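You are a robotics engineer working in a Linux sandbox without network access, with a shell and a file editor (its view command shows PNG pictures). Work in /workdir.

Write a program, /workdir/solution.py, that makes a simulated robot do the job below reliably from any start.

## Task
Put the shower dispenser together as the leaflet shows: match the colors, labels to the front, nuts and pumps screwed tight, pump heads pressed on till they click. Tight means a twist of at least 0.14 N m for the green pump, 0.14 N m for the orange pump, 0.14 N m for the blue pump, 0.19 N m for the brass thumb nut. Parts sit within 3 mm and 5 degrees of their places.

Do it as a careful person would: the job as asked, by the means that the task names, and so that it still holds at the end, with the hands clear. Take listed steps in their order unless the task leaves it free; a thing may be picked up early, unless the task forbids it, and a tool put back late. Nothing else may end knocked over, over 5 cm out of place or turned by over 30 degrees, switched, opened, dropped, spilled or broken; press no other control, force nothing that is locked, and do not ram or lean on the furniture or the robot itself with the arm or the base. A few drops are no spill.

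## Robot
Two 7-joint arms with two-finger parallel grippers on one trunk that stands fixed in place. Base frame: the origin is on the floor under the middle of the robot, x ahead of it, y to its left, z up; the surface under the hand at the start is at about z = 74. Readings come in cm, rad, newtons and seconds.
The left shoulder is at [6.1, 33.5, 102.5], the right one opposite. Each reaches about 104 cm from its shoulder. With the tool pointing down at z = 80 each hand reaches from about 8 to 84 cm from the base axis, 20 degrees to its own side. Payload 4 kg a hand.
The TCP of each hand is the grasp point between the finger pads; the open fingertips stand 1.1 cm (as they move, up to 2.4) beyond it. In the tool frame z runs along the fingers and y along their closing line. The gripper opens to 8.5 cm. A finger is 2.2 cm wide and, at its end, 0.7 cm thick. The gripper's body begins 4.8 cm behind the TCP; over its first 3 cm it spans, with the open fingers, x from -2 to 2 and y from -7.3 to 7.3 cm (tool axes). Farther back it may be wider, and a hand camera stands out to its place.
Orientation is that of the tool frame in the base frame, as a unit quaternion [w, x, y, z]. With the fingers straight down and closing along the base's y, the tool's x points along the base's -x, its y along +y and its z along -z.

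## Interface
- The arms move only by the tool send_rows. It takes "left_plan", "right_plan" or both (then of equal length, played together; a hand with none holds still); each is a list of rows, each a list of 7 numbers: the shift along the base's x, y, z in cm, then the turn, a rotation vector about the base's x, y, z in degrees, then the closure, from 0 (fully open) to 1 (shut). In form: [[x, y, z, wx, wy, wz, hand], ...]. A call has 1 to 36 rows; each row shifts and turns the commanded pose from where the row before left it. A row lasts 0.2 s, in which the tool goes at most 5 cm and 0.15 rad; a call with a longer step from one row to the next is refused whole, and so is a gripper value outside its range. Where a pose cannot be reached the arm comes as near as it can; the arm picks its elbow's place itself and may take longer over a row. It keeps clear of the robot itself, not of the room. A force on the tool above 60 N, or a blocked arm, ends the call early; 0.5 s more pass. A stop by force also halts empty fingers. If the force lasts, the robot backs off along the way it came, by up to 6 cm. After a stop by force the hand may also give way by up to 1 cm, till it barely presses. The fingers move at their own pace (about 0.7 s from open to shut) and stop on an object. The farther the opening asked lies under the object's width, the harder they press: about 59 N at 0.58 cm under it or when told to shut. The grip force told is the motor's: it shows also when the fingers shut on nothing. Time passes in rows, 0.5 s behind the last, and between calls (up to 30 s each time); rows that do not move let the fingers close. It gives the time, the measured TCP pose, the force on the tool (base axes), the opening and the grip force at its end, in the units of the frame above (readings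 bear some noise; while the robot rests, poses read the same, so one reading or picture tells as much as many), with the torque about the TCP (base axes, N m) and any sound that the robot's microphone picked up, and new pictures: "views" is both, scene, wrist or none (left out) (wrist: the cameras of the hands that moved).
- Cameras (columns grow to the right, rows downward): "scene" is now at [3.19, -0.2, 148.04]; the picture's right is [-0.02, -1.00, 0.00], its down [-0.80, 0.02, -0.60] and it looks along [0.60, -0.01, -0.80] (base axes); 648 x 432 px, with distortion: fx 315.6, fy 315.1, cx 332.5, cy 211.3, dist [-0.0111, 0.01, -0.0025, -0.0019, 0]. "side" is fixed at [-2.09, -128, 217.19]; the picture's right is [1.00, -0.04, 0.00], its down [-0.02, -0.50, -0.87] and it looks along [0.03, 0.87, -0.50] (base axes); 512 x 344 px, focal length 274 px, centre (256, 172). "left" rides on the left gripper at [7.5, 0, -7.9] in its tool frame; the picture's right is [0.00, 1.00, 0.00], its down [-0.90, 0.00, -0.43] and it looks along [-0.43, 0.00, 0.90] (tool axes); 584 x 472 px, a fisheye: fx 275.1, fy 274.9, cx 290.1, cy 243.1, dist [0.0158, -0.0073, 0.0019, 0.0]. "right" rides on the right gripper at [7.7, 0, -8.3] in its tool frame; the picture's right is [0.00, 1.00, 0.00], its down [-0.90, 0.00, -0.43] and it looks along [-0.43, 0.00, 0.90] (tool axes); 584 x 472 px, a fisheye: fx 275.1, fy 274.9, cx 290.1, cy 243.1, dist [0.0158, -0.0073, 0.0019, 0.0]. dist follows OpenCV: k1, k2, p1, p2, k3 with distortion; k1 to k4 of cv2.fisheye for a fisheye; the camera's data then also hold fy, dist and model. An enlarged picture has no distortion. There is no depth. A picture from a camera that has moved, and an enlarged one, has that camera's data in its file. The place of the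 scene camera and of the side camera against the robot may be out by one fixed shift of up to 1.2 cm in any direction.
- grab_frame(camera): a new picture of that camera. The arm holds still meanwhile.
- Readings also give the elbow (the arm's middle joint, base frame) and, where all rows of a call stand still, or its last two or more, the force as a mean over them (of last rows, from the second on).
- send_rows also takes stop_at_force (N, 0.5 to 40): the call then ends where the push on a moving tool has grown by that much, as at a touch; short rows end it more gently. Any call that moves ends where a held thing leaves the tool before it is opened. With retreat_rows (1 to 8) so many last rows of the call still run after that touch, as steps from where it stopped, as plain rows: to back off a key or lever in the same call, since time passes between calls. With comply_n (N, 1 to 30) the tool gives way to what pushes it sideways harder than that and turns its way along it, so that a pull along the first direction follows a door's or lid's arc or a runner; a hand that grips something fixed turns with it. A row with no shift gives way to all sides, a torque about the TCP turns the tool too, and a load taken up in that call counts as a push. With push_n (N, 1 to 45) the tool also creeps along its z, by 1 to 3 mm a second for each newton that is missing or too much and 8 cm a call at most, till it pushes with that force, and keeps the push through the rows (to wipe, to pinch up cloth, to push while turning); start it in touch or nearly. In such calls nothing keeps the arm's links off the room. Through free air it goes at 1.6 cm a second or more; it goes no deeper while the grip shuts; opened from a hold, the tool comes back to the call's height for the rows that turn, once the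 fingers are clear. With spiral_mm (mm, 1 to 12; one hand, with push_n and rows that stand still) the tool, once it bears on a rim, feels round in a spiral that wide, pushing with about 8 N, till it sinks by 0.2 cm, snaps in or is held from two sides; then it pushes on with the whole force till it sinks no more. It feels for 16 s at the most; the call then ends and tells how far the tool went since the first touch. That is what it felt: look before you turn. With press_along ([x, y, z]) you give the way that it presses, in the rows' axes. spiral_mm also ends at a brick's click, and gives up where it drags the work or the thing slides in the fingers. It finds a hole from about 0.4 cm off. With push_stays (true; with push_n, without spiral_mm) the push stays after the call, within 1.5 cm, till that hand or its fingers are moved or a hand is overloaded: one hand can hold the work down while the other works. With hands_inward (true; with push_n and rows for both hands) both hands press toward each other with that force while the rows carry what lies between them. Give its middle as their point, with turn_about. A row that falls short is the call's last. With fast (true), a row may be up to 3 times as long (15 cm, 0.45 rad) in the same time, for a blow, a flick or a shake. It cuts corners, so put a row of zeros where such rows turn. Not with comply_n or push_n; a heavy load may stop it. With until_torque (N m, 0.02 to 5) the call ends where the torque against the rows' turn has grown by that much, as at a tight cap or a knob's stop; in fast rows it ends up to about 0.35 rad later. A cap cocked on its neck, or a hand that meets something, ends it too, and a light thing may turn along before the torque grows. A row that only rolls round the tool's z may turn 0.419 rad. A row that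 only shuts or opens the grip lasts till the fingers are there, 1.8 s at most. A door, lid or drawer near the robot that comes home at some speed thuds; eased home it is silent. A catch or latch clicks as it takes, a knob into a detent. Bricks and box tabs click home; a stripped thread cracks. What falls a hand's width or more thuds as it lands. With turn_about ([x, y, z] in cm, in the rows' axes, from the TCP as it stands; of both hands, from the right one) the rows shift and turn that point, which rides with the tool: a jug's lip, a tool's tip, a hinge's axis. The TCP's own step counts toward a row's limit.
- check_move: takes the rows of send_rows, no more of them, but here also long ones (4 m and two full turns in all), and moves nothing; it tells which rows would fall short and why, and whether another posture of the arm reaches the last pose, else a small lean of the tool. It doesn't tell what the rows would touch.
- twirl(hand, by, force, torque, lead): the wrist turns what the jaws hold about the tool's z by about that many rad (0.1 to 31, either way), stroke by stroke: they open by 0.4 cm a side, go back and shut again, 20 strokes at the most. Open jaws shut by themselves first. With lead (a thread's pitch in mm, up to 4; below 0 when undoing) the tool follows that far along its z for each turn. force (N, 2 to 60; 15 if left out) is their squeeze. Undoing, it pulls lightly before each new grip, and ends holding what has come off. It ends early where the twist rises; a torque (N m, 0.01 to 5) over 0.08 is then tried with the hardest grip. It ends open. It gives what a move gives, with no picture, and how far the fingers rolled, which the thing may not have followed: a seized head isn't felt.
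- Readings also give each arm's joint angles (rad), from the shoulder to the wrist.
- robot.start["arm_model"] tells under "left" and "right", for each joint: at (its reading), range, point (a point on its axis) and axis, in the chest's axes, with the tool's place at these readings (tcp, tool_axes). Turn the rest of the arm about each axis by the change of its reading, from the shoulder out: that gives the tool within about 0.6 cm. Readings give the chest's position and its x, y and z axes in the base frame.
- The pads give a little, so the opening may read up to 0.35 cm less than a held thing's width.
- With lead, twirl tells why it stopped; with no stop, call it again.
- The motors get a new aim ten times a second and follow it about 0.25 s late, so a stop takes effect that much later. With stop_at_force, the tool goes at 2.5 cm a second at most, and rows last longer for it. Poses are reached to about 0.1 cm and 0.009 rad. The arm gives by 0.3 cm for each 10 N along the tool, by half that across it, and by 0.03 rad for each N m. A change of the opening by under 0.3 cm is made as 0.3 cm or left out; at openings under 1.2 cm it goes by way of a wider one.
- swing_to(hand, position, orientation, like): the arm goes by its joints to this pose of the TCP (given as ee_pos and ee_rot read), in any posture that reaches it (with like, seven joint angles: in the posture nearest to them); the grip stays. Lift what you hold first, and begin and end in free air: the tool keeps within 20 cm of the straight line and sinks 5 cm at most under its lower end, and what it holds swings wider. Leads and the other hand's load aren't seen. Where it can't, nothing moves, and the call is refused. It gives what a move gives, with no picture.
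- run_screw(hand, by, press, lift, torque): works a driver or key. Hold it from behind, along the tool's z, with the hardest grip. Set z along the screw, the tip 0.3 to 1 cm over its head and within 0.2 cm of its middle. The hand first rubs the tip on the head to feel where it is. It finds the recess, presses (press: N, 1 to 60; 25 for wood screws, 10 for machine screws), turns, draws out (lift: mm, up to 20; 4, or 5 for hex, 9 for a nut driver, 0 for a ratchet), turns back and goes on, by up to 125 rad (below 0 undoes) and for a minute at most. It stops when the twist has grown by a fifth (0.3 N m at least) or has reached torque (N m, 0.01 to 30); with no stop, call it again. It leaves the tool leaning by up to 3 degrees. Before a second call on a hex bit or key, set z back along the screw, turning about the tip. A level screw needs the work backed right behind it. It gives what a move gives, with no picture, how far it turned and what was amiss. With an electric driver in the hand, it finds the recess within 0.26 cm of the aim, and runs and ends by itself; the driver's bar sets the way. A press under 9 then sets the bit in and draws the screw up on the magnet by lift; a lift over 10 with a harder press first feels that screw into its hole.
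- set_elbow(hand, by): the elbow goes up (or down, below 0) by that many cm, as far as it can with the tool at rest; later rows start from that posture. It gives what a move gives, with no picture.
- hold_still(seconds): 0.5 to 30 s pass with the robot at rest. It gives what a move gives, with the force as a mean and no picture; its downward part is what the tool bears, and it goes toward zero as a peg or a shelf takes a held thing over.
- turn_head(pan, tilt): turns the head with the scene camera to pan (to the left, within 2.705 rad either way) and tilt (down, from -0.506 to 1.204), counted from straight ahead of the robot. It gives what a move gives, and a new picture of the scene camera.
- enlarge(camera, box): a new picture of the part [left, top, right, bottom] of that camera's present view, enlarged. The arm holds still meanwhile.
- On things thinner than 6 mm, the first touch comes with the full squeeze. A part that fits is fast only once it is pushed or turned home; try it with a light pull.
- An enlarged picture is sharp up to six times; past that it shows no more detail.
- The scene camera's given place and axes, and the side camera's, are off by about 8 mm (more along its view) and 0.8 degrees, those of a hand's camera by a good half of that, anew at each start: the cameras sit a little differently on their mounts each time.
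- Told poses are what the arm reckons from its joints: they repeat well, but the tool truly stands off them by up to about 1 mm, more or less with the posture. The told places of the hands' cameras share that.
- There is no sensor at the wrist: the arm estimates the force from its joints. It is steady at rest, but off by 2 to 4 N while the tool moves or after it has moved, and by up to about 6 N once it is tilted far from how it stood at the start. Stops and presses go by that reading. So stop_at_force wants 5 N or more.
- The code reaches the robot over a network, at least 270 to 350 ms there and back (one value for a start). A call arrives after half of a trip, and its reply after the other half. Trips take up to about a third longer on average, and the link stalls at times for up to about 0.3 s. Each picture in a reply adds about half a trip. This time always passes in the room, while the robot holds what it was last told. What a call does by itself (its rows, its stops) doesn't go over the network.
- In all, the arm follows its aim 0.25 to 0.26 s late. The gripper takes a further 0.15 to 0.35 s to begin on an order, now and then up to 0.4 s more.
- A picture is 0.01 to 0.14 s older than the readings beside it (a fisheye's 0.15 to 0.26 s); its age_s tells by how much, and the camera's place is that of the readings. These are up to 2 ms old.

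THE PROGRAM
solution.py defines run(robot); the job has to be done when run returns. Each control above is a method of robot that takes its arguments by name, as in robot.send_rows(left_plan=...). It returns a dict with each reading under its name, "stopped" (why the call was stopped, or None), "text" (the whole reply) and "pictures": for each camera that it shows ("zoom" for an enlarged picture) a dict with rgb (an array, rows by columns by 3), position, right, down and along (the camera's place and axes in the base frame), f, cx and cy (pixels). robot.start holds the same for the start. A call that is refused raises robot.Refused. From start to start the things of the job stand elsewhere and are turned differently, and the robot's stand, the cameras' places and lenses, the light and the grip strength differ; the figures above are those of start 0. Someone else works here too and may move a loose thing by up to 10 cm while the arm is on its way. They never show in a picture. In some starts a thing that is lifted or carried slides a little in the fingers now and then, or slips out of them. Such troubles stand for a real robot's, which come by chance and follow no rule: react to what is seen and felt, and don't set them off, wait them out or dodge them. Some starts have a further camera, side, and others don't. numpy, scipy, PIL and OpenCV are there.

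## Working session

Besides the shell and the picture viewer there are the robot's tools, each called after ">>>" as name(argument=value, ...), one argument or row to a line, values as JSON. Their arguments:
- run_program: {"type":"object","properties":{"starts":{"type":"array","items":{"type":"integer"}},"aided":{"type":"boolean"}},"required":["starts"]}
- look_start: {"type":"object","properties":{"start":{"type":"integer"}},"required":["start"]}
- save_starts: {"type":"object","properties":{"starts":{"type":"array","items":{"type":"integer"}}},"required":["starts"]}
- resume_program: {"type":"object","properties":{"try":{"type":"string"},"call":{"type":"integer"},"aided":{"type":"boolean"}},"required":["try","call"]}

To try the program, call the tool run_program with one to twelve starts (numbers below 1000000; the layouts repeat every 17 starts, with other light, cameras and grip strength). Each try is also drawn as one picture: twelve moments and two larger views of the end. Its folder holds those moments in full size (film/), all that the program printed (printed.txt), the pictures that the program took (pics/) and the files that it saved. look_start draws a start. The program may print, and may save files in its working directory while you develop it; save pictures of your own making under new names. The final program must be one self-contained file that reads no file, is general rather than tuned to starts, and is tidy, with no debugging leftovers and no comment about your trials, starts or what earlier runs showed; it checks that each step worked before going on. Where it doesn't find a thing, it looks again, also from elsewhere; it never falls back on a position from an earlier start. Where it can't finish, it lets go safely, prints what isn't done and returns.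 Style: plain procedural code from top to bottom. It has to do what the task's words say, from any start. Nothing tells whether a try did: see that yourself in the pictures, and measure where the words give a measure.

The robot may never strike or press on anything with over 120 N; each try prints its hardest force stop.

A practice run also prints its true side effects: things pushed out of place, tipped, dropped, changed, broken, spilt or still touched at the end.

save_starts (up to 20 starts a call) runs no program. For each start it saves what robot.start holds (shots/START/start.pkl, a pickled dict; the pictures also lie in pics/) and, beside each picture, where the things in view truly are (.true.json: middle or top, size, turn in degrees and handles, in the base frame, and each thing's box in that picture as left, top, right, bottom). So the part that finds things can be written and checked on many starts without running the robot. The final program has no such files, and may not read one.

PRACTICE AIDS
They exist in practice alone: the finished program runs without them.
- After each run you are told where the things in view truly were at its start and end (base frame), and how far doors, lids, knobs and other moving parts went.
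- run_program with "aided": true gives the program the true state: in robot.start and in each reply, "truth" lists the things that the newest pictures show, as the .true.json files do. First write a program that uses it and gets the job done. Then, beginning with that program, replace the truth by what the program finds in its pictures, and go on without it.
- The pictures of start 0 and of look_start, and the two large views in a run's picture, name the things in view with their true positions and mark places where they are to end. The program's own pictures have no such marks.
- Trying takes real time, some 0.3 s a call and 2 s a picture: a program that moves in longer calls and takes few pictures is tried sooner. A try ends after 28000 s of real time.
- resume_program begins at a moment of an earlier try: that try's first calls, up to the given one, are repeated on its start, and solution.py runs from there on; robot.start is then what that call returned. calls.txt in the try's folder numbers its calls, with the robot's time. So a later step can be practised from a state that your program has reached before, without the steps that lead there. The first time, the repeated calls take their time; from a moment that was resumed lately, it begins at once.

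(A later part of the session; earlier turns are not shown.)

```bash
cd /workdir; cat src/40_find.py src/50_world.py
```

```text
# ---------------------------------------------------------------- finding things

CELL = 0.3
SKYLINE = TABLE + 15
TABLE_TOP = np.array([[30.0, -56.0], [92.0, 56.0]])
HUES = {"green": (125, 35), "orange": (25, 12), "blue": (212, 25), "brass": (43, 11), "wood": (31, 9)}
TINTS = {"holder": "white", "leaflet": "white", "stand": "wood", "bar": "dark", "head": "dark", "nut": "brass"}
YAWS = {"holder": (0, 180), "leaflet": (-150, -30), "stand": (0, 180), "bar": (0, 180), "head": (0, 360),
        "bottle": (0, 90), "nut": (0, 1), "pump": (0, 1)}


def ramp(x, low, high):
    return np.clip((x - low) / (high - low), 0, 1)


def likeness(view, tint):
    """For each pixel, how much its colour is like the tint, from 0 to 1."""
    if tint in view:
        return view[tint]
    soft = cv2.GaussianBlur(view["smooth"], (0, 0), 1.0)
    hue, saturation, value = cv2.split(cv2.cvtColor(soft, cv2.COLOR_RGB2HSV))
    table = np.dstack([*np.mgrid[36:70, -42:42], np.full((34, 84), TABLE)])
    shown = sample(soft, project(view, table))[in_sight(view, table)]
    ratio = np.log((soft + 8) / (np.median(shown if len(shown) > 20 else soft.reshape(-1, 3), axis=0) + 8))
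    light = ratio.mean(axis=2)
    grey = np.maximum(ramp(np.abs(1.5 * (ratio[..., 1] - light)), 0.03, 0.06), ramp(-light, 1.0, 1.4))
    grey *= 1 - ramp(saturation, 0.28, 0.45) * ramp(value, 30, 60)
    if tint == "dark":
        like = grey * ramp(-light, 0.05, 0.3)
    elif tint == "white":
        like = grey * ramp(light, -0.3, 0.0)
    else:
        middle, width = HUES[tint]
        like = ramp(np.abs(hue - middle), 1.3 * width, 0.7 * width) * ramp(saturation, 0.22, 0.4) * ramp(value, 12, 30)
        if tint == "brass":
            like = np.maximum(like, 0.7 * grey * ramp(light, 0.05, 0.2))
    view[tint] = like.astype(np.float32)
    return view[tint]


def level_maps(views, tint, grid, height):
    """The views laid onto a level plane and averaged: edge directions (as doubled angles) and likeness."""
    points = np.dstack([grid, np.full(grid.shape[:2], height)])
    total, count = np.zeros((3, *grid.shape[:2]), np.float32), np.full(grid.shape[:2], 0.3, np.float32)
    for view in views:
        pixels = project(view, points)
        shown = cv2.erode(in_sight(view, points).astype(np.uint8), np.ones((3, 3)))
        flat = cv2.GaussianBlur(sample(view["smooth"], pixels), (0, 0), 0.6)
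        gx, gy = (cv2.Sobel(flat, cv2.CV_32F, *order, scale=1 / 8) for order in ((0, 1), (1, 0)))
        power = np.sum(gx ** 2 + gy ** 2, axis=2) + 40
        total += shown * np.stack([np.sum(gx ** 2 - gy ** 2, axis=2) / power, np.sum(2 * gx * gy, axis=2) / power,
                                   sample(likeness(view, tint), pixels)])
        count += shown
    return total / count


def pattern(shape, rest):
    """What a shape resting in this pose shows to the level maps: points, and their weights on edge
    directions (a complex number) and on likeness."""
    rng = np.random.default_rng(0)
    points, tangents, _ = visible_edges(shape, apply(inverse(rest), (0, 0, 500)))
    points, tangents = apply(rest, points), tangents @ rest[:3, :3].T
    level = rng.permutation(np.flatnonzero((np.abs(tangents[:, 2]) < 0.3) & (points[:, 2] < SKYLINE)))[:70]
    low, high = apply(rest, shape["points"]).min(axis=0), apply(rest, shape["points"]).max(axis=0)
    cloud = rng.uniform(low - [2, 2, 0], high + [2, 2, 0], (8000, 3))
    bulk = cloud[distance(shape, apply(inverse(rest), cloud)) < 0, 2]
    cloud[:, 2] = rng.choice(np.quantile(bulk[bulk < SKYLINE], (0.2, 0.5, 0.8), method="nearest"), len(cloud))
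    within = cloud[distance(shape, apply(inverse(rest), cloud)) < -0.1][:40]
    apart = np.min([distance(shape, apply(inverse(rest), cloud * [1, 1, 0] + z * UP))
                    for z in np.linspace(low[2], high[2], 12)], axis=0)
    around = cloud[(apart > 0.9) & (apart < 1.8)][:40]
    edge = -(tangents[level, 0] + 1j * tangents[level, 1]) ** 2 / len(level)
    return (np.vstack([points[level], within, around]), np.r_[edge, np.zeros(len(within) + len(around))],
            np.r_[np.zeros(len(level)), np.full(len(within), 1 / len(within)), np.full(len(around), -0.7 / len(around))])


def search(shape, rest, yaws, tint, views, region, count):
    """The most likely poses, with their scores, of a shape resting somewhere in a region of the table."""
    points, edge, like = pattern(shape, rest)
    radius = np.linalg.norm(points[edge != 0, :2], axis=1).max()
    pad = int(np.linalg.norm(points[:, :2], axis=1).max() / CELL) + 2
    nx, ny = np.ceil((region[1] - region[0]) / CELL).astype(int)
    grid = region[0] + CELL * np.dstack(np.mgrid[-pad:nx + pad, -pad:ny + pad])
    heights = np.round(points[:, 2] * 2.5) / 2.5
    maps = {z: level_maps(views, tint, grid, z) for z in set(heights)}
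    best, best_yaw = np.full((nx, ny), -9.0, np.float32), np.zeros((nx, ny))
    for yaw in np.arange(*yaws, np.clip(np.degrees(1.4 * CELL / radius), 2, 10)):
        cells = np.round(apply(pose(yaw=yaw), points)[:, :2] / CELL).astype(int) + pad
        turned = edge * np.exp(2j * np.radians(yaw))
        score = np.zeros((nx, ny), np.float32)
        for (i, j), z, weights in zip(cells, heights, np.c_[turned.real, turned.imag, like].astype(np.float32)):
            for channel in np.flatnonzero(weights):
                score += weights[channel] * maps[z][channel, i:i + nx, j:j + ny]
        best_yaw[score > best] = yaw
        best = np.maximum(best, score)
    peaks = np.argwhere(best == cv2.dilate(best, np.ones((15, 15))))
    peaks = peaks[np.argsort(-best[tuple(peaks.T)])[:count]]
    return [(best[i, j], pose((*(region[0] + CELL * np.array([i, j])), 0), best_yaw[i, j]) @ rest) for i, j in peaks]


# ---------------------------------------------------------------- what stands where, and ways past it

things = {}
built = []
views = []
pockets = {}


def kind(name):
    return name.split()[-1]


def scenery(*left_out):
    return [(SHAPES[kind(name)], place) for name, place in things.items() if name not in left_out]


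def extent(name, place):
    """The lowest and highest corner of the box round a thing in this pose."""
    points = apply(place, SHAPES[kind(name)]["points"])
    return points.min(axis=0), points.max(axis=0)


def clearances(tools, gap, others):
    """How near the hand comes to each of the other things in these tool poses."""
    points = np.vstack([apply(tool, hand_points(gap)) for tool in tools])
    return np.array([distance(shape, apply(inverse(place), points)).min() for shape, place in others])


def hang(hand):
    """How far the fingers or their load reach below the TCP."""
    load, here = state["load"].get(hand), measured(hand)
    return max(here[2, 3] - extent(load["name"], here @ load["inside"])[0][2], 2.4) if load else 2.4


def column(hand, m, start, end):
    """Tool poses straight above m from one height to another, each leaned as the arm needs."""
    depth = hang(hand)
    heights = np.linspace(start, end, int(abs(end - start) / 4) + 2)
    return [leaned(hand, raised(m, height), depth) for height in heights]


def travel(hand, target, height=0.0):
    """Goes up, across above everything, and feels its way down to this height above the target."""
    for other in SIDES:
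        if other != hand:
            park(other)
    fly(hand, target, height)


def fly(hand, target, height=0.0):
    here, load = measured(hand), state["load"].get(hand, {}).get("name")
    tops = [extent(name, place)[1][2] for name, place in things.items() if name not in ("leaflet", load)]
    floor = max(tops, default=TABLE + 28) + 2.0 + hang(hand)
    for level in floor + np.arange(0, 15, 3):
        rise = column(hand, here, 0, max(level - here[2, 3], 0))
        drop = column(hand, target, max(level - target[2, 3], height), height)
        across = line(rise[-1], drop[0], 4.4, wrist_turn(hand, drop[0])[0])
        if np.all(clearances(across, OPENING, scenery(load)) > 1.5):
            break
    move(hand, rise[1:] + across, still=2)
    if level - target[2, 3] > height and move(hand, drop, still=1, stop_at_force=10):
        raise Trouble(f"the {hand} hand met something on its way down")
    miss = difference(drop[-1], measured(hand))
    if np.linalg.norm(miss[:3]) > 2.0 or np.linalg.norm(miss[3:]) > 0.2:
        raise Trouble(f"the {hand} hand cannot get to its place")


def park(hand):
    spot = np.array([45.0, 38.0 * SIDES[hand], TABLE + 34])
    if np.linalg.norm(measured(hand)[:3, 3] - spot) > 3:
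        spin, wound = wrist_turn(hand, tool_pose(spot, 0))
        fly(hand, tool_pose(spot, np.clip(wound - spin, -100, 100) - wound))


def strain(hand, tool, gap, others):
    """How awkward a tool pose is: too far, too near the other arm or other things, or with the wrist wound up."""
    crowding = np.interp(clearances([tool], gap, others), (-3, 0, 0.4, 2), (100, 20, 3, 0)).sum()
    return (20 * max(1.2 - slack(hand, tool), 0) + max(-15 - SIDES[hand] * tool[1, 3], 0)
            + crowding + (wrist_turn(hand, tool)[1] / 130) ** 4)


# ---------------------------------------------------------------- the survey

STATIONS = ((59, 24, 25), (62, 12, 170), (60, 34, -100))


def stations(hand, attempt):
    side, shift = SIDES[hand], (0, -1, 1)[attempt % 3]
    return [tool_pose((x - 6 * abs(shift), side * (y + 7 * shift), TABLE + 34), side * (yaw + 25 * shift))
            for x, y, yaw in STATIONS]


def calibrate(hand):
    """Finds how the hand's camera sits, against whichever background shows the fingers best."""
    found = []
    state["gap"][hand] = OPENING
    for station in stations(hand, 0) + stations(hand, 1):
        travel(hand, station)
        found.append(find_mount(look(hand, FINGERS)))
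        if found[-1][1] > 0.95 - 0.08 * len(found):
            break
    mounts[hand] = max(found, key=lambda mount: mount[1])[0]


def standing(name, shift, turn=6.0):
    """The spread of a fit for a thing that stands level."""
    return shift, shift, 0.03, 0.05, 0.05, 0.01 if kind(name) in ("nut", "pump") else turn


def taken(name, place):
    """Whether a thing in this pose would lie inside another one."""
    middle = apply(place @ SHAPES[kind(name)]["solids"][0]["place"], np.zeros((1, 3)))
    return any(prism_distance(part, apply(inverse(other), middle)) < 0.3
               for shape, other in scenery(name) for part in shape["solids"])


def rests(name):
    """The poses in which a thing may rest, each with the region in which to look for it."""
    if kind(name) != "pump":
        return [(pose(TABLE * UP), TABLE_TOP)]
    region = np.array(extent("stand", things["stand"]))[:, :2] if "stand" in things else TABLE_TOP
    return [(pose((TABLE + STAND_HEIGHT) * UP), region)]


def find(name):
    """Searches the survey's views for a thing."""
    shape, tint = SHAPES[kind(name)], TINTS.get(kind(name), name.split()[0])
    reach = {"leaflet": 2.0, "stand": 1.0}.get(name, 0.5)
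    best = 1.3
    for rest, region in rests(name):
        starts = search(shape, rest, YAWS[kind(name)], tint, views, region, 8)
        for score, start in [s for s in starts if not taken(name, s[1])][:3]:
            place, share = fit(shape, start, views, standing(name, reach), reach, scenery(name))
            if score + share > best:
                best, things[name] = score + share, place


def survey(names, needed):
    """Looks over the table with both hands and finds the named things; while one of those needed
    is missing, it looks again from other places."""
    for attempt in range(3):
        views.clear()
        for hand in SIDES:
            state["gap"][hand] = OPENING
            if hand not in mounts:
                calibrate(hand)
            for station in stations(hand, attempt):
                travel(hand, station)
                views.append(look(hand, WIDE))
        for name in [name for name in names if name in things]:
            start = things.pop(name)
            place, share = fit(SHAPES[kind(name)], start, views, standing(name, 0.3), 0.3, scenery())
            if share > 0.65:
                things[name] = place
        for name in names:
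            if name not in things:
                find(name)
        for view in views:
            view["things"] = dict(things)
        missing = [name for name in needed if name not in things]
        if not missing:
            return
    raise Trouble("could not find the " + ", the ".join(missing))


# ---------------------------------------------------------------- labels and tags

def patch(x, y, z, half_width, half_height):
    return np.array([[x + half_width * u, y, z + half_height * v] for u, v in product((-1, -0.5, 0, 0.5, 1), repeat=2)])


LABEL = [patch(0, -2.4, 5.7, 1.2, 1.3), patch(0, -2.4, 9.15, 1.2, 0.25)]
TAGS = [patch(x, -3.57, 1.6, 1.2, 0.2) for x in POCKETS] + [patch(3.1, -3.57, 1.6, 0.6, 0.2)]
HUE_AXES = unit(np.array([[-1.0, 2, -1], [1, 0, -1], [-1, 0, 1]]))


def facing(eye, place, patches):
    """How squarely an eye sees patches on the front of a thing, from 0 to 1."""
    return min(-unit(apply(inverse(place), eye) - points.mean(axis=0))[1] for points in patches)


def patch_colours(name, place, patches, least):
    """The patches' colours (as logarithms) in the view that faces them best, or None if none shows them."""
    for view in sorted(views, key=lambda v: -facing(v["camera"][:3, 3], place, patches)):
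        eye = view["camera"][:3, 3]
        if facing(eye, place, patches) < least:
            break
        others = [(SHAPES[kind(other)], then) for other, then in view["things"].items() if other != name]
        spots = [apply(place, points) for points in patches]
        clear = [in_sight(view, points) & ~hidden(others, points, eye) for points in spots]
        if np.linalg.norm(view["things"][name][:3, 3] - place[:3, 3]) < 1 and np.mean(clear, axis=1).min() > 0.7:
            return np.log([np.median(sample(view["smooth"], project(view, points[shown])), axis=0) + 8
                           for points, shown in zip(spots, clear)])
    return None


def look_at_front(name, places, patches, tried):
    """Takes a picture of the front of a thing, for the one of its possible poses that is easiest to see."""
    options = []
    for place, hand, turn, span in product(places, SIDES, (0, 25, -25, 50, -50), (16, 12, 9)):
        spots = apply(place, np.vstack(patches))
        yaw = yaw_of(place) + 90 + turn
        tool = tool_pose((*spots.mean(axis=0)[:2], TABLE + 23), yaw) @ pose((span - MOUNT[0, 3], 0, 0))
        eye = (tool @ MOUNT)[:3, 3]
        if slack(hand, tool) > -3 and all(np.linalg.norm(eye - other) > 4 for other in tried):
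            tool = leaned(hand, tool)
            eye = (tool @ MOUNT)[:3, 3]
            cost = strain(hand, tool, OPENING, scenery()) + 30 * hidden(scenery(name), spots, eye).mean()
            options.append((cost - 20 * min(facing(eye, place, patches), 0.45), hand, tool))
    if not options:
        raise Trouble(f"cannot get a look at the front of the {name}")
    _, hand, tool = min(options, key=lambda option: option[0])
    state["gap"][hand] = OPENING
    travel(hand, tool)
    views.append(dict(look(hand, WIDE), things=dict(things)))
    tried.append(views[-1]["camera"][:3, 3])


def has_label(name, place):
    """Whether the bottle's front in this pose bears the label; None if no view shows it."""
    colours = patch_colours(name, place, LABEL, 0.18)
    return None if colours is None else colours[0].min() - colours[1].min() > np.log(1.7)


def read_label(name):
    """Turns the bottle's pose so that its front is the side with the label."""
    tried = []
    for _ in range(6):
        sides = [things[name] @ pose(yaw=yaw) for yaw in (0, 90, 180, 270)]
        answers = [has_label(name, side) for side in sides]
        labelled = [side for side, answer in zip(sides, answers) if answer]
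        unseen = [side for side, answer in zip(sides, answers) if answer is None]
        if labelled or len(unseen) == 1:
            things[name] = (labelled or unseen)[0]
            return
        look_at_front(name, unseen or sides, LABEL, tried)
    raise Trouble(f"found no label on the {name}")


def check_label(name):
    tried = []
    while has_label(name, things[name]) is None and len(tried) < 4:
        look_at_front(name, [things[name]], LABEL, tried)
    if not has_label(name, things[name]):
        raise Trouble(f"the label of the {name} is not at the front")


def read_tags():
    """Turns the holder's pose so that its front is the side with the tags, and reads each pocket's colour."""
    tried = []
    for _ in range(6):
        sides = [things["holder"] @ pose(yaw=yaw) for yaw in (0, 180)]
        answers = [patch_colours("holder", side, TAGS, 0.26) for side in sides]
        for side, colours in zip(sides, answers):
            if colours is not None:
                match = (colours[:3] - colours[3]) @ HUE_AXES.T
                order = max(permutations(range(3)), key=lambda p: match[range(3), p].sum())
                if match[range(3), order].min() > 0.08:
                    things["holder"] = side
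                    pockets.update({COLOURS[colour]: x for colour, x in zip(order, POCKETS)})
                    return
        look_at_front("holder", [s for s, colours in zip(sides, answers) if colours is None] or sides, TAGS, tried)
    raise Trouble("found no colour tags on the holder")
```

```bash
cd /workdir; cat src/60_task.py; cat hooks.py noscrew.py
```

```text
# ---------------------------------------------------------------- taking and placing

ANY_YAW = tuple(range(0, 360, 15))
HANDLING = {
    # width and opening of the grip; height of the fingertips on the part; yaws of the tool against the part;
    # turns that leave the part alike; heights over its seat from which it is aimed and at which it enters;
    # and how far off its seat's height it may touch down
    "bottle": dict(width=4.81, opening=6.6, tips=7.0, yaws=(0, 180), alike=(0,), aim=14.7, entry=2.0, off=0.8),
    "bar": dict(width=4.4, opening=6.0, tips=0.2, yaws=(0,), alike=(0, 180), aim=4.5, entry=2.8, off=0.7),
    "nut": dict(width=2.54, opening=3.8, tips=0.3, yaws=(0,), alike=ANY_YAW, aim=3.2, entry=0.5, off=0.28),
    "pump": dict(width=3.2, opening=4.6, tips=0.35, yaws=(0,), alike=ANY_YAW, aim=10.0, entry=0.7, off=0.38),
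    "head": dict(width=2.36, opening=3.8, tips=0.3, yaws=(90, 72, 108, -90, -72, -108), alike=(0,), aim=3.0,
                 entry=0.35, off=0.22),
}
THREADS = {"nut": dict(pitch=1.0, twist=0.19), "pump": dict(pitch=3.2, twist=0.14)}
HOME = {"bottle": 0.0, "bar": 0.0, "nut": 0.6, "pump": 0.9, "head": 0.75}
AIMS = [(0, 0), (0, 0)] + [(0.18 * np.cos(a), 0.18 * np.sin(a)) for a in np.radians([0, 180, 90, 270])] \
    + [(0.3 * np.cos(a), 0.3 * np.sin(a)) for a in np.radians([45, 225, 135, 315])]


def base(name):
    """The thing that a part goes onto."""
    return {"pump": name.replace("pump", "bottle"), "head": name.replace("head", "pump")}.get(kind(name), "holder")


def seat(name):
    """Where a part first comes to rest; screwing or pressing takes it lower by its HOME."""
    which = name.split()[0]
    if kind(name) == "bottle":
        return things["holder"] @ pose((pockets[which], 0, FLOOR))
    if kind(name) == "bar":
        return things["holder"] @ pose((0, 0, POST))
    if kind(name) == "nut":
        return things["holder"] @ pose((STUDS[which == "second"], 0, POST + BAR_HEIGHT + HOME["nut"]))
    height = BOTTLE_HEIGHT - 0.7 if kind(name) == "pump" else STEM - 0.35
    return pose(apply(things[base(name)], height * UP), yaw_of(things["holder"]))


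def grip(name, yaw, pitch):
    """The tool's pose in the part's frame for a grip that is turned and pitched by so many degrees."""
    how, tilt = HANDLING[kind(name)], np.radians(pitch)
    tips = pose((how["tips"] + 1.1 * abs(np.sin(tilt))) * UP, yaw) @ pose(turn=(0, tilt, 0))
    return tips @ pose(fingertip(how["width"]) * UP) @ DOWN


def plan(name):
    """The hand and grip that suit both ends of a part's way, and how it is turned at each end."""
    how, others = HANDLING[kind(name)], scenery(name)
    options = []
    for hand, yaw, pitch in product(SIDES, how["yaws"], (0, 8, -8, 16, -16)):
        hold = grip(name, yaw, pitch)
        if min(slack(hand, place @ hold) for place in (things[name], seat(name))) < -20:
            continue
        starts, ends = [], []
        for turn in how["alike"]:
            tool = things[name] @ pose(yaw=turn) @ hold
            starts.append(strain(hand, leaned(hand, tool), how["opening"], others) + 2 * max(1 - slack(hand, tool), 0))
            tool = seat(name) @ pose(yaw=turn) @ hold
            ends.append(strain(hand, tool, how["opening"], scenery(name, base(name))))
        cost = min(starts) + min(ends) + 0.4 * abs(pitch) + 0.1 * abs(wrap(yaw, 90))
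        options.append((cost, hand, hold, how["alike"][np.argmin(starts)], how["alike"][np.argmin(ends)]))
    if not options:
        raise Trouble(f"the {name} is out of reach")
    return min(options, key=lambda option: option[0])[1:]


def refit(name, view, spread, reach, least):
    """Brings a thing's pose up to date from one close view."""
    place, share = fit(SHAPES[kind(name)], things[name], [view], spread, reach, scenery(name))
    if share < least:
        raise Trouble(f"the {name} is not where it should be")
    things[name] = place


def take(hand, name, hold):
    """Looks at a part from just above, and grips it."""
    how = HANDLING[kind(name)]
    height = np.ptp(extent(name, things[name]), axis=0)[2] if kind(name) != "pump" else STEM
    hover = height - how["tips"] + 2.0
    state["gap"][hand] = how["opening"]
    travel(hand, things[name] @ hold, hover)
    for _ in range(3):
        before = things[name]
        refit(name, look(hand, NEAR), standing(name, 0.7), 0.7, 0.55)
        if np.linalg.norm(difference(things[name], before) * [1, 1, 1, 5, 5, 5]) < 0.6:
            break
        move(hand, [leaned(hand, raised(things[name] @ hold, hover))], still=2)
    if move(hand, column(hand, things[name] @ hold, hover, 0), step=1.5, stop_at_force=8):
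        raise Trouble(f"the {hand} hand met something beside the {name}")
    if abs(set_gap(hand, 0) - how["width"]) > 0.35:
        raise Trouble(f"the {hand} hand did not get the {name}")
    state["load"][hand] = {"name": name, "width": how["width"], "inside": inverse(hold), "from": things[name]}


def measure_load(hand, view):
    """Finds how the load sits between the fingers; it may have slid or swung."""
    load, tool = state["load"][hand], measured(hand)
    name, found = load["name"], []
    spread = (0.3, 0.05, 0.3, 0.3, 4.0, 6.0 if kind(name) == "head" else 0.01 if kind(name) in THREADS else 0.4)
    for slide, swing in product((0, 0.5, 1.0), (0, 8, -8)):
        start = tool @ pose((0, 0, slide), turn=(0, np.radians(swing), 0)) @ load["inside"]
        found.append(fit(SHAPES[kind(name)], start, [view], spread, 0.4, scenery(name), tool))
        if found[-1][1] > 0.75:
            break
    things[name], share = max(found, key=lambda result: result[1])
    if share < 0.45:
        raise Trouble(f"cannot make out the {name} in the {hand} hand")
    load["inside"] = inverse(tool) @ things[name]


def set_down(hand, name, turn):
    """Brings the load over its seat, aims by sight and lowers it till it touches; tries beside it if it stays high."""
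    how, load = HANDLING[kind(name)], state["load"][hand]

    def target(aside=(0, 0)):
        return pose((*aside, 0)) @ seat(name) @ pose(yaw=turn) @ inverse(load["inside"])

    travel(hand, target(), how["aim"])
    state["heard"] = ""
    for aside in AIMS:
        view = look(hand, WIDE if kind(name) in ("bottle", "bar") else HELD)
        measure_load(hand, view)
        refit(base(name), view, standing(base(name), 0.3, 1.0), 0.4, 0.4)
        near = how["entry"] + 0.5
        if not move(hand, column(hand, target(aside), how["aim"], near), step=1.5, still=1, stop_at_force=8):
            if not move(hand, column(hand, target(aside), near - 0.1, -0.9), step=0.4, stop_at_force=7):
                raise Trouble(f"the {name} found nothing to rest on")
        height = measured(hand)[2, 3] - target()[2, 3]
        if height < how["off"]:
            things[name] = measured(hand) @ load["inside"]
            return
        move(hand, column(hand, target(aside), height, how["aim"])[1:], step=2.5, still=2)
    raise Trouble(f"the {name} does not go in")


def release(hand):
    """Opens the fingers and lifts them off the part."""
    name = state["load"].pop(hand)["name"]
    set_gap(hand, HANDLING[kind(name)]["opening"])
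    move(hand, column(hand, measured(hand), 0, 8 if kind(name) == "bottle" else 5)[1:], step=2.5, still=2)


def press_on(hand, name):
    """Presses the held head down, harder step by step, till it clicks; then takes the force off again."""
    top, depth, down = measured(hand)[2, 3], 0.0, np.r_[-UP, 0, 0, 0]
    for goal in (15, 25, 33, 40, 46, 50, 53, 53, 53, 53):
        if "snap" in state["heard"] or reading(hand, "ft_force")[2] > 50:
            break
        step = np.clip((goal - reading(hand, "ft_force")[2]) / 28, 0.05, 0.6)
        send(hand, [down * step / 2, down * step / 2, 0 * down])
        depth += step
    sunk = top - measured(hand)[2, 3]
    send(hand, 3 * [down * (sunk - depth) / 3])
    if "snap" not in state["heard"]:
        raise Trouble(f"the {name} did not click")
    things[name] = raised(things[name], -min(sunk, HOME["head"]))


# ---------------------------------------------------------------- screwing

def upright(name, yaw):
    """The tool straight over a nut or pump, at its gripping height."""
    return pose(things[name][:3, 3] + 0.1 * UP, yaw) @ grip(name, 0, 0)


def look_at_seated(hand, name):
    """Finds a part on its seat; gives how high it stands above its final place."""
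    wanted = raised(seat(name), -HOME[kind(name)])
    spread = (0.15, 0.15, 0.5, 0.5, 0.5, standing(name, 0)[5])
    refit(name, look(hand, WIDE if name == "bar" else NEAR), spread, 0.4, 0.5)
    miss = things[name][:3, 3] - wanted[:3, 3]
    if np.linalg.norm(miss[:2]) > 0.4:
        raise Trouble(f"the {name} sits beside its place")
    return miss[2]


def holds_twist(hand, name):
    """Grips a nut or pump hard and turns on in small steps till the twist is well above that asked for."""
    degree = np.radians([0, 0, 0, 0, 0, -1])
    send(hand, [4 * degree, 4 * degree, 0 * degree, 0 * degree])
    needed = reading(hand, "torque")[2] + THREADS[kind(name)]["twist"] + 0.15
    set_gap(hand, 0)
    for _ in range(16):
        send(hand, [1.2 * degree, 0 * degree, 0 * degree])
        tight = reading(hand, "torque")[2] > needed
        if tight:
            break
    set_gap(hand, HANDLING[kind(name)]["opening"])
    return tight


def screw_tight(name):
    opening, thread = HANDLING[kind(name)]["opening"], THREADS[kind(name)]
    hover = SHAPES[kind(name)]["points"][:, 2].max() + 1.5
    others = scenery(name, base(name))
    hand, yaw = min(product(SIDES, ANY_YAW), key=lambda way: strain(way[0], upright(name, way[1]), opening, others)
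                    - 0.3 * min(slack(way[0], upright(name, way[1])), 4))
    state["gap"][hand], stopped = opening, None
    for _ in range(8):
        travel(hand, upright(name, yaw), hover)
        home = look_at_seated(hand, name) < 0.3
        if move(hand, column(hand, upright(name, yaw), hover, 0), step=1.5, stop_at_force=8):
            raise Trouble(f"the {hand} hand met something beside the {name}")
        if stopped and home and holds_twist(hand, name):
            return
        top = measured(hand)[2, 3]
        stopped = call("twirl", hand=hand, by=31, force=15, torque=thread["twist"] + 0.06, lead=thread["pitch"])["stopped"]
        things[name] = raised(things[name], measured(hand)[2, 3] - top)
    raise Trouble(f"the {name} does not get tight")


# ---------------------------------------------------------------- the job

PARTS = ([f"{colour} bottle" for colour in COLOURS] + ["bar", "first nut", "second nut"]
         + [f"{colour} {part}" for part in ("pump", "head") for colour in COLOURS])


def on_seat(name):
    miss = difference(things[name], seat(name))
    return np.linalg.norm(miss[:2]) < 0.5 and miss[2] < 0.6


def install(name):
    if kind(name) == "bottle":
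        read_label(name)
    if kind(name) not in THREADS or not on_seat(name):
        hand, hold, start, end = plan(name)
        things[name] = things[name] @ pose(yaw=start)
        take(hand, name, hold)
        set_down(hand, name, end)
        if kind(name) == "head":
            press_on(hand, name)
        release(hand)
    if kind(name) in THREADS:
        screw_tight(name)
    elif look_at_seated(hand, name) > 0.3:
        raise Trouble(f"the {name} stands too high")
    if kind(name) == "bottle":
        check_label(name)
    if kind(name) in ("bottle", "head") and abs(wrap(yaw_of(things[name]) - yaw_of(things["holder"]))) > 4.5:
        raise Trouble(f"the {name} does not face the front")


def let_go(hand):
    """Puts a load back where it came from, and gets the hand out of the way."""
    if hand in state["load"]:
        load = state["load"][hand]
        target = load["from"] @ inverse(load["inside"])
        travel(hand, target, 9)
        move(hand, column(hand, target, 9, -0.6), step=0.8, stop_at_force=7)
        things[load["name"]] = load["from"]
        release(hand)
    elif reading(hand, "finger_gap") < 6:
        set_gap(hand, reading(hand, "finger_gap") + 1.4)
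    park(hand)


def run(robot):
    state.update(robot=robot, readings=robot.start, gap=dict.fromkeys(SIDES, OPENING))
    fresh, troubles = False, 0
    while len(built) < len(PARTS) and troubles < 4:
        left = PARTS[len(built):]
        try:
            if not fresh:
                for hand in sorted(SIDES, key=lambda h: measured(h)[2, 3]):
                    let_go(hand)
                survey(["leaflet", "holder", "stand"] + left, ["holder"] + left)
                if not pockets:
                    read_tags()
            install(left[0])
            built.append(left[0])
            fresh, troubles = True, 0
        except Trouble as trouble:
            print(f"Trying again: {trouble}.")
            fresh, troubles = False, troubles + 1
    for hand in SIDES:
        let_go(hand)
    print("Not done: " + ", ".join(PARTS[len(built):]) if len(built) < len(PARTS) else "The dispenser is together.")


# ======== development hooks
import pickle, time, sys
LOG=open('log.txt','w'); META=[]; N=[0]
def note(*a):
    LOG.write(' '.join(str(np.round(x,2).tolist()) if isinstance(x,(np.ndarray,np.floating,float)) else str(x) for x in a)+'\n'); LOG.flush()
_call=call
def call(control,**k):
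    t=time.time(); r=_call(control,**k); N[0]+=1
    h=k.get('hand') or ('left' if 'left_plan' in k else 'right')
    o={a:b for a,b in k.items() if 'plan' not in a and a!='hand'}
    if h+'_plan' in k: o['n']=len(k[h+'_plan']); o['sum']=np.sum(k[h+'_plan'],0)[:6].round(2).tolist()
    if h+'_ee_pos' in r:
        m=measured(h)
        extra={a:b for a,b in r.items() if not a.startswith(('left','right','chest','head ','stopped','text','time','pictures','truth'))}
        note(' ',N[0],control,h[0],o,'t',r['time'],'real',round(time.time()-t),'p',r[h+'_ee_pos'],'yaw',round(yaw_of(m@DOWN),1),'lean',round(lean_of(m@DOWN),1),'F',r[h+'_ft_force'],'Tz',r[h+'_torque'][2],'gap',r[h+'_finger_gap'],r[h+'_grasp_force'],'j7',r[h+'_joint angles'][6],('STOP '+r['stopped']) if r['stopped'] else '',('EXTRA '+str(extra)) if extra else '')
    if 'truth' in r: state['truth']=r['truth']
    return r
def truths():
    tr=state.get('truth') or []
    return tr['things'] if isinstance(tr,dict) else tr
def tpose(t):
    n=t['name']; k=n.split()[-1]; m=pose((*t['centre'][:2],t['foot_top_z'][0]),t['yaw'])
    if k=='head': m=m@pose((0,1.3,0))
    if k=='pump': m=m@pose((0,0,7.8))
    return k,m,t['tilt']
def terr(name):
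    if name not in things: return 'missing'
    C=[(np.linalg.norm(m[:3,3]-things[name][:3,3]),i,m,tl) for i,(k,m,tl) in enumerate(map(tpose,truths())) if k==kind(name)]
    if not C: return 'no truth'
    _,_,m,tl=min(C); d=things[name][:3,3]-m[:3,3]
    per={'bottle':90,'head':360,'nut':1e-3,'pump':1e-3}.get(kind(name),180)
    return f"err {np.round(d,2).tolist()} yaw {wrap(yaw_of(things[name])-yaw_of(m),per):.1f} lean {lean_of(things[name]):.1f}/{tl}"
_look=look
def look(hand,box):
    v=_look(hand,box)
    META.append(dict(n=N[0],hand=hand,tool=measured(hand),mount=mounts.get(hand,MOUNT),gap=reading(hand,'finger_gap'),f=v['f'],centre=v['centre'],box=box,truth=truths(),tag=sys._getframe(1).f_code.co_name,things=dict(things),load=dict(state['load'].get(hand,{})),job=JOB[0]))
    pickle.dump(META,open('meta.pkl','wb')); note('  look',N[0],META[-1]['tag'])
    return v
_fit=fit; SH=[]; JOB=['']
def fit(*a,**k):
    r=_fit(*a,**k); SH.append(round(float(r[1]),2)); return r
_refit=refit
def refit(name,*a):
    SH.clear(); b=things[name]
    try: _refit(name,*a)
    finally: note('FIT',sys._getframe(1).f_code.co_name,name,'share',SH,'moved',things[name][:3,3]-b[:3,3],terr(name))
_ml=measure_load
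def measure_load(hand,view):
    SH.clear(); L=state['load'][hand]; b=L['inside']
    try: _ml(hand,view)
    finally: note('LOAD',L['name'],'share',SH,'moved',difference(L['inside'],b)*[1,1,1,57.3,57.3,57.3],terr(L['name']))
_fm=find_mount
def find_mount(v):
    r=_fm(v); note('MOUNT',difference(r[0],MOUNT)*[1,1,1,57.3,57.3,57.3],r[1]); return r
_survey=survey
def survey(names,*a):
    t=time.process_time()
    try: _survey(names,*a)
    finally:
        state['truth']=[t for m in META[-6:] for t in m['truth']]
        for n in names: note('SURVEY',n,things[n][:3,3] if n in things else '',terr(n))
        note('cpu',time.process_time()-t)
_plan=plan
def plan(name):
    r=_plan(name); note('PLAN',name,r[0],'pitch',lean_of(r[1]@DOWN),r[2:]); return r
_install=install
def install(name):
    JOB[0]=name; note('INSTALL',name)
    try: _install(name)
    except Trouble as e: note('TROUBLE',e); raise
_sd=set_down
def set_down(hand,name,turn):
    _sd(hand,name,turn); note('DOWN',name,things[name][:3,3]-seat(name)[:3,3])
_run=run
def run(robot):
    try: _run(robot)
    except Exception:
        import traceback; note('CRASH',traceback.format_exc()); print(traceback.format_exc()[-600:])
    note('END')
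def screw_tight(name):
    hand=min(SIDES,key=lambda h:np.linalg.norm(measured(h)[:2,3]-things[name][:2,3]))
    note('SEATED',look_at_seated(hand,name))
```

```bash
cd /workdir/runs; ls 010_start17 010_start17/pics | head -60; for s in 17 25; do echo == $s; grep -E "^(INSTALL|PLAN|FIT|LOAD|DOWN|TROUBLE|MOUNT|cpu|CRASH)" 010_start$s/log.txt | cut -c1-170 | head -48; done
```

```text
010_start17:
calls.txt
film
film.png
log.txt
meta.pkl
pics
printed.txt
solution.py

010_start17/pics:
000_left.json
000_left.png
000_right.json
000_right.png
000_scene.json
000_scene.png
000_side.json
000_side.png
005_zoom.json
005_zoom.png
008_zoom.json
008_zoom.png
011_zoom.json
011_zoom.png
014_zoom.json
014_zoom.png
016_zoom.json
016_zoom.png
021_zoom.json
021_zoom.png
024_zoom.json
024_zoom.png
027_zoom.json
027_zoom.png
030_zoom.json
030_zoom.png
032_zoom.json
032_zoom.png
036_zoom.json
036_zoom.png
042_zoom.json
042_zoom.png
049_zoom.json
049_zoom.png
054_zoom.json
054_zoom.png
059_zoom.json
059_zoom.png
064_zoom.json
064_zoom.png
070_zoom.json
070_zoom.png
073_zoom.json
073_zoom.png
078_zoom.json
078_zoom.png
084_zoom.json
084_zoom.png
090_zoom.json
== 17
MOUNT [-0.49, 0.24, 0.53, -0.01, -0.09, 0.17] 0.85
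MOUNT [-0.49, 0.24, 0.53, 0.0, -0.12, 0.17] 0.83
MOUNT [-0.1, 0.25, -0.02, -0.31, -0.14, -0.35] 0.8
MOUNT [-0.1, 0.24, -0.03, -0.31, -0.09, -0.39] 0.81
cpu 16.77
INSTALL green bottle
PLAN green bottle right pitch 0.0 (0, 0)
FIT take green bottle share [0.64] moved [0.02, -0.05, -0.02] err [-0.0, -0.08, -0.02] yaw 0.7 lean 0.0/0
LOAD green bottle share [0.78] moved [-0.16, 0.02, 0.25, 0.17, -0.96, 0.04] err [-0.01, -0.22, -0.17] yaw 0.5 lean 1.3/1
FIT set_down holder share [0.93] moved [-0.01, 0.01, -0.01] err [0.04, 0.06, -0.06] yaw 0.2 lean 0.0/0
LOAD green bottle share [0.79] moved [-0.01, -0.01, 0.06, 0.06, -0.13, 0.01] err [0.02, -0.07, -0.28] yaw 0.5 lean 0.1/1
FIT set_down holder share [0.9] moved [-0.03, -0.03, -0.01] err [0.01, 0.03, -0.07] yaw 0.2 lean 0.0/0
LOAD green bottle share [0.78] moved [-0.01, -0.01, 0.01, 0.06, 0.0, -0.0] err [0.04, -0.09, -0.28] yaw 0.2 lean 0.2/1
FIT set_down holder share [0.87] moved [-0.04, 0.01, -0.01] err [-0.03, 0.04, -0.08] yaw 0.3 lean 0.0/0
LOAD green bottle share [0.81] moved [0.0, -0.01, -0.0, 0.04, 0.02, -0.01] err [-0.0, 0.01, -0.25] yaw 0.3 lean 0.4/2
FIT set_down holder share [0.89] moved [0.0, -0.03, -0.01] err [-0.03, 0.02, -0.1] yaw 0.3 lean 0.0/0
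DOWN green bottle [-0.03, -0.13, -0.15]
FIT look_at_seated green bottle share [0.74] moved [0.06, 0.16, 0.24] err [-0.05, -0.04, -0.0] yaw -0.0 lean 0.2/0
INSTALL orange bottle
PLAN orange bottle left pitch 0.0 (0, 0)
FIT take orange bottle share [0.78] moved [-0.08, 0.05, -0.02] err [-0.03, 0.01, -0.03] yaw 0.8 lean 0.0/0
LOAD orange bottle share [0.78] moved [-0.12, -0.02, 0.25, -0.16, -1.13, 0.02] err [0.02, 0.27, -0.22] yaw -0.0 lean 1.5/0
FIT set_down holder share [0.59] moved [0.09, -0.0, -0.01] err [0.06, 0.01, -0.1] yaw 0.3 lean 0.0/0
DOWN orange bottle [-0.04, 0.1, -0.18]
FIT look_at_seated orange bottle share [0.77] moved [-0.02, -0.07, 0.26] err [0.0, 0.14, -0.02] yaw 2.1 lean 0.2/0
INSTALL blue bottle
PLAN blue bottle left pitch 0.0 (0, 0)
FIT take blue bottle share [0.68] moved [-0.07, 0.11, -0.01] err [-0.06, 0.06, -0.03] yaw 1.3 lean 0.0/0
LOAD blue bottle share [0.81] moved [-0.12, -0.01, 0.24, -0.23, -0.66, 0.05] err [-0.01, 0.12, -0.28] yaw 0.3 lean 0.5/1
FIT set_down holder share [0.98] moved [0.0, 0.0, -0.01] err [0.07, 0.02, -0.11] yaw 0.3 lean 0.0/0
DOWN blue bottle [0.09, 0.06, -0.09]
FIT look_at_seated blue bottle share [0.74] moved [-0.01, -0.09, 0.12] err [0.09, 0.08, -0.08] yaw 0.3 lean 0.2/0
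INSTALL bar
PLAN bar left pitch 0.0 (0, 0)
FIT take bar share [0.98] moved [0.03, -0.03, 0.04] err [0.01, 0.06, 0.01] yaw 0.4 lean 0.0/0
LOAD bar share [0.95] moved [-0.0, 0.0, 0.03, 0.0, 0.08, 0.1] err [0.02, 0.05, 0.04] yaw 0.1 lean 0.4/0
FIT set_down holder share [0.15] moved [0.0, 0.0, 0.0] err [0.07, 0.02, -0.11] yaw 0.3 lean 0.0/0
TROUBLE the holder is not where it should be
cpu 4.63
INSTALL bar
PLAN bar left pitch 0.0 (0, 0)
FIT take bar share [0.97] moved [0.03, -0.02, 0.01] err [0.03, 0.05, 0.01] yaw -0.4 lean 0.0/0
TROUBLE the bar slipped out of the left hand
cpu 6.87
INSTALL bar
PLAN bar left pitch 0.0 (0, 0)
FIT take bar share [0.97] moved [0.01, -0.05, 0.05] err [0.0, 0.0, 0.01] yaw 0.0 lean 0.0/0
LOAD bar share [0.93] moved [-0.02, 0.0, -0.06, 0.0, 0.24, -0.03] err [-0.01, 0.01, 0.05] yaw 0.4 lean 0.3/0
== 25
MOUNT [0.11, 0.32, -0.17, 0.18, 0.16, 0.01] 0.87
MOUNT [0.09, 0.32, -0.17, 0.18, 0.21, 0.03] 0.83
MOUNT [-0.18, -0.19, 0.1, 0.4, -0.01, -0.05] 0.82
MOUNT [-0.18, -0.19, 0.1, 0.38, -0.02, -0.02] 0.8
cpu 15.54
INSTALL green bottle
PLAN green bottle left pitch 0.0 (0, 0)
FIT take green bottle share [0.64] moved [0.05, -0.05, -0.01] err [-0.02, -0.06, -0.02] yaw -0.7 lean 0.0/0
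LOAD green bottle share [0.75, 0.43, 0.58, 0.75, 0.29, 0.58, 0.73, 0.31, 0.61] moved [-0.12, 0.02, 0.09, 0.13, -1.16, -0.05] err [-0.05, 0.19, -0.04] yaw -0.5 lean 1.5/1
FIT set_down holder share [0.88] moved [0.05, 0.11, -0.01] err [0.08, 0.14, 0.02] yaw 0.5 lean 0.0/0
DOWN green bottle [0.04, 0.02, -0.07]
FIT look_at_seated green bottle share [0.72] moved [0.01, -0.04, -0.04] err [0.03, 0.09, -0.1] yaw -1.2 lean 0.1/0
INSTALL orange bottle
PLAN orange bottle left pitch 0.0 (0, 0)
FIT take orange bottle share [0.62] moved [0.04, 0.04, -0.02] err [0.01, 0.09, -0.0] yaw -0.8 lean 0.0/0
LOAD orange bottle share [0.74, 0.37, 0.58, 0.77] moved [-0.18, 0.0, 0.48, 0.2, -1.65, -0.04] err [0.0, 0.15, -0.39] yaw -0.4 lean 1.4/1
FIT set_down holder share [0.76] moved [-0.03, -0.04, -0.01] err [0.05, 0.09, 0.01] yaw 0.4 lean 0.0/0
DOWN orange bottle [-0.01, 0.06, -0.37]
FIT look_at_seated orange bottle share [0.74] moved [0.02, -0.11, 0.25] err [-0.05, 0.15, -0.11] yaw -1.0 lean 0.1/0
INSTALL blue bottle
PLAN blue bottle left pitch 0.0 (0, 0)
FIT take blue bottle share [0.74] moved [-0.03, -0.15, -0.02] err [-0.03, -0.17, -0.02] yaw -1.0 lean 0.0/0
LOAD blue bottle share [0.44, 0.5, 0.41, 0.46, 0.45, 0.41, 0.42, 0.44, 0.38] moved [1.27, 0.0, -0.11, -0.05, 9.17, 0.01] err [0.41, -1.43, 0.45] yaw -0.7 lean 11.9/6
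FIT set_down holder share [0.62] moved [0.04, -0.02, -0.01] err [0.08, 0.08, 0.01] yaw 0.3 lean 0.0/0
LOAD blue bottle share [0.51, 0.35, 0.54, 0.51, 0.4, 0.53, 0.46, 0.36, 0.44] moved [-1.06, -0.03, -0.4, 0.08, -7.0, -0.12] err [0.62, 0.28, 0.87] yaw -0.3 lean 6.1/9
FIT set_down holder share [0.63] moved [-0.02, 0.02, -0.01] err [0.06, 0.1, -0.0] yaw 0.6 lean 0.0/0
LOAD blue bottle share [0.69, 0.36, 0.42, 0.71, 0.43, 0.48, 0.6, 0.46, 0.46] moved [-0.09, -0.01, 0.01, 0.04, -0.38, -0.08] err [0.41, -0.12, 0.73] yaw -0.2 lean 4.2/6
FIT set_down holder share [0.62] moved [0.02, -0.04, -0.0] err [0.08, 0.06, -0.01] yaw 0.3 lean 0.0/0
LOAD blue bottle share [0.67, 0.43, 0.42, 0.65, 0.44, 0.48, 0.65, 0.44, 0.48] moved [0.03, 0.01, -0.13, 0.05, -0.31, -0.01] err [0.37, -0.12, 0.85] yaw 0.3 lean 4.0/5
FIT set_down holder share [0.57] moved [-0.01, 0.03, -0.0] err [0.07, 0.1, -0.01] yaw 0.3 lean 0.0/0
DOWN blue bottle [-0.18, -0.08, 0.65]
FIT look_at_seated blue bottle share [0.68] moved [0.07, 0.03, -0.7] err [-0.06, -0.03, -0.07] yaw -0.9 lean 0.3/0
INSTALL bar
PLAN bar left pitch 0.0 (0, 180)
FIT take bar share [0.99] moved [0.02, 0.05, 0.02] err [-0.01, 0.03, 0.1] yaw 0.2 lean 0.0/0
LOAD bar share [0.95] moved [0.03, -0.0, 0.0, -0.0, -0.32, -0.06] err [-0.05, -0.06, 0.12] yaw -0.3 lean 0.5/0
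FIT set_down holder share [0.23] moved [0.0, 0.0, 0.0] err [0.07, 0.1, -0.01] yaw 0.3 lean 0.0/0
TROUBLE the holder is not where it should be
cpu 5.17
INSTALL bar
PLAN bar left pitch 0.0 (180, 180)
FIT take bar share [0.98] moved [-0.03, 0.09, -0.06] err [0.06, 0.07, 0.13] yaw 0.2 lean 0.0/0
LOAD bar share [0.94] moved [-0.03, -0.0, 0.07, -0.01, -0.11, 0.04] err [0.01, 0.02, 0.1] yaw 0.4 lean 0.2/0
FIT set_down holder share [0.21] moved [0.0, 0.0, 0.0] err [0.01, 0.04, -0.0] yaw 0.4 lean 0.0/0
TROUBLE the holder is not where it should be
cpu 4.99
INSTALL bar
PLAN bar left pitch 0.0 (0, 180)
```

```bash
cd /workdir/runs; echo == 30; cut -c1-250 010_start30/log.txt | head -30; cat 010_start30/printed.txt
```

```text
== 30
  1 send_rows r {'n': 9, 'sum': [2.0, -4.73, 2.37, -0.06, 0.15, -43.13]} t 2.5 real 4 p [44.97, -38.07, 108.03] yaw -43.4 lean 0.0 F [-0.2, -0.4, -1.1] Tz -0.1 gap 8.52 0.0 j7 1.92  
  2 send_rows l {'n': 14, 'sum': [-0.09, 28.95, 0.24, 0.0, -0.0, 80.31]} t 6.1 real 6 p [44.98, 37.98, 107.99] yaw 80.3 lean 0.2 F [-0.9, 0.2, 1.1] Tz -0.01 gap 8.52 0.1 j7 1.87  
  3 send_rows l {'n': 11, 'sum': [14.02, -13.98, 0.01, 0.08, 0.13, -55.34]} t 9.1 real 6 p [58.96, 23.94, 107.96] yaw 24.8 lean 0.3 F [-1.4, 0.5, 1.4] Tz 0.14 gap 8.52 0.0 j7 2.46  
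  look 4 calibrate
MOUNT [-0.12, 0.13, -0.27, 0.06, 0.14, 0.14] 0.81
  5 send_rows l {'n': 23, 'sum': [3.04, -11.94, 0.04, 0.16, -0.19, 145.18]} t 15.1 real 13 p [62.04, 11.98, 107.97] yaw 170.2 lean 0.3 F [-0.8, 0.5, 1.8] Tz 0.12 gap 8.52 0.1 j7 -0.11  
  look 6 calibrate
MOUNT [-0.11, 0.13, -0.29, 0.03, 0.18, 0.15] 0.79
  7 send_rows l {'n': 23, 'sum': [-3.04, 12.02, 0.03, -0.25, -0.06, -145.24]} t 21.2 real 14 p [59.01, 24.0, 107.99] yaw 25.1 lean 0.2 F [-0.8, -1.5, 1.4] Tz 0.15 gap 8.52 0.0 j7 2.46  
  look 8 survey
  9 send_rows l {'n': 23, 'sum': [2.99, -12.0, 0.01, 0.09, 0.08, 144.93]} t 27.1 real 12 p [61.92, 11.95, 108.01] yaw 170.1 lean 0.3 F [-0.8, 1.0, 0.9] Tz 0.14 gap 8.52 0.1 j7 -0.11  
  look 10 survey
  11 send_rows l {'n': 16, 'sum': [-1.92, 22.05, -0.01, -0.09, -0.21, 89.87]} t 31.6 real 10 p [60.01, 34.06, 108.0] yaw -100.4 lean 0.4 F [-0.1, -1.0, 1.3] Tz 0.13 gap 8.52 0.3 j7 -1.14  
  look 12 survey
  13 send_rows l {'n': 7, 'sum': [-15.01, 3.94, 0.0, 0.12, 0.4, -0.0]} t 34.2 real 6 p [45.02, 38.0, 107.94] yaw -100.0 lean 0.3 F [0.3, -0.1, -0.3] Tz 0.08 gap 8.52 0.0 j7 -1.12  
  14 send_rows r {'n': 8, 'sum': [14.04, 14.07, -0.02, -0.02, -0.11, 18.43]} t 36.7 real 5 p [59.02, -23.95, 107.99] yaw -24.7 lean 0.2 F [-1.1, -1.1, 0.3] Tz -0.07 gap 8.52 0.0 j7 2.08  
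  look 15 calibrate
MOUNT [-0.32, 0.28, -0.66, 0.21, 0.05, -0.27] 0.85
  16 send_rows r {'n': 23, 'sum': [2.98, 11.95, 0.01, 0.08, 0.09, -145.29]} t 42.0 real 11 p [61.5, -14.58, 107.99] yaw -141.4 lean 0.3 F [0.1, 0.2, -0.6] Tz 0.1 gap 8.52 0.1 j7 -0.05  
SURVEY leaflet  missing
SURVEY holder  missing
SURVEY stand  missing
SURVEY green bottle  missing
SURVEY orange bottle  missing
SURVEY blue bottle  missing
SURVEY bar  missing
SURVEY first nut  missing
SURVEY second nut  missing
SURVEY green pump  missing
SURVEY orange pump  missing
Trying again: the right hand cannot get to its place.
Trying again: the right hand cannot get to its place.
Trying again: the right hand cannot get to its place.
Trying again: the right hand cannot get to its place.
Not done: green bottle, orange bottle, blue bottle, bar, first nut, second nut, green pump, orange pump, blue pump, green head, orange head, blue head
```

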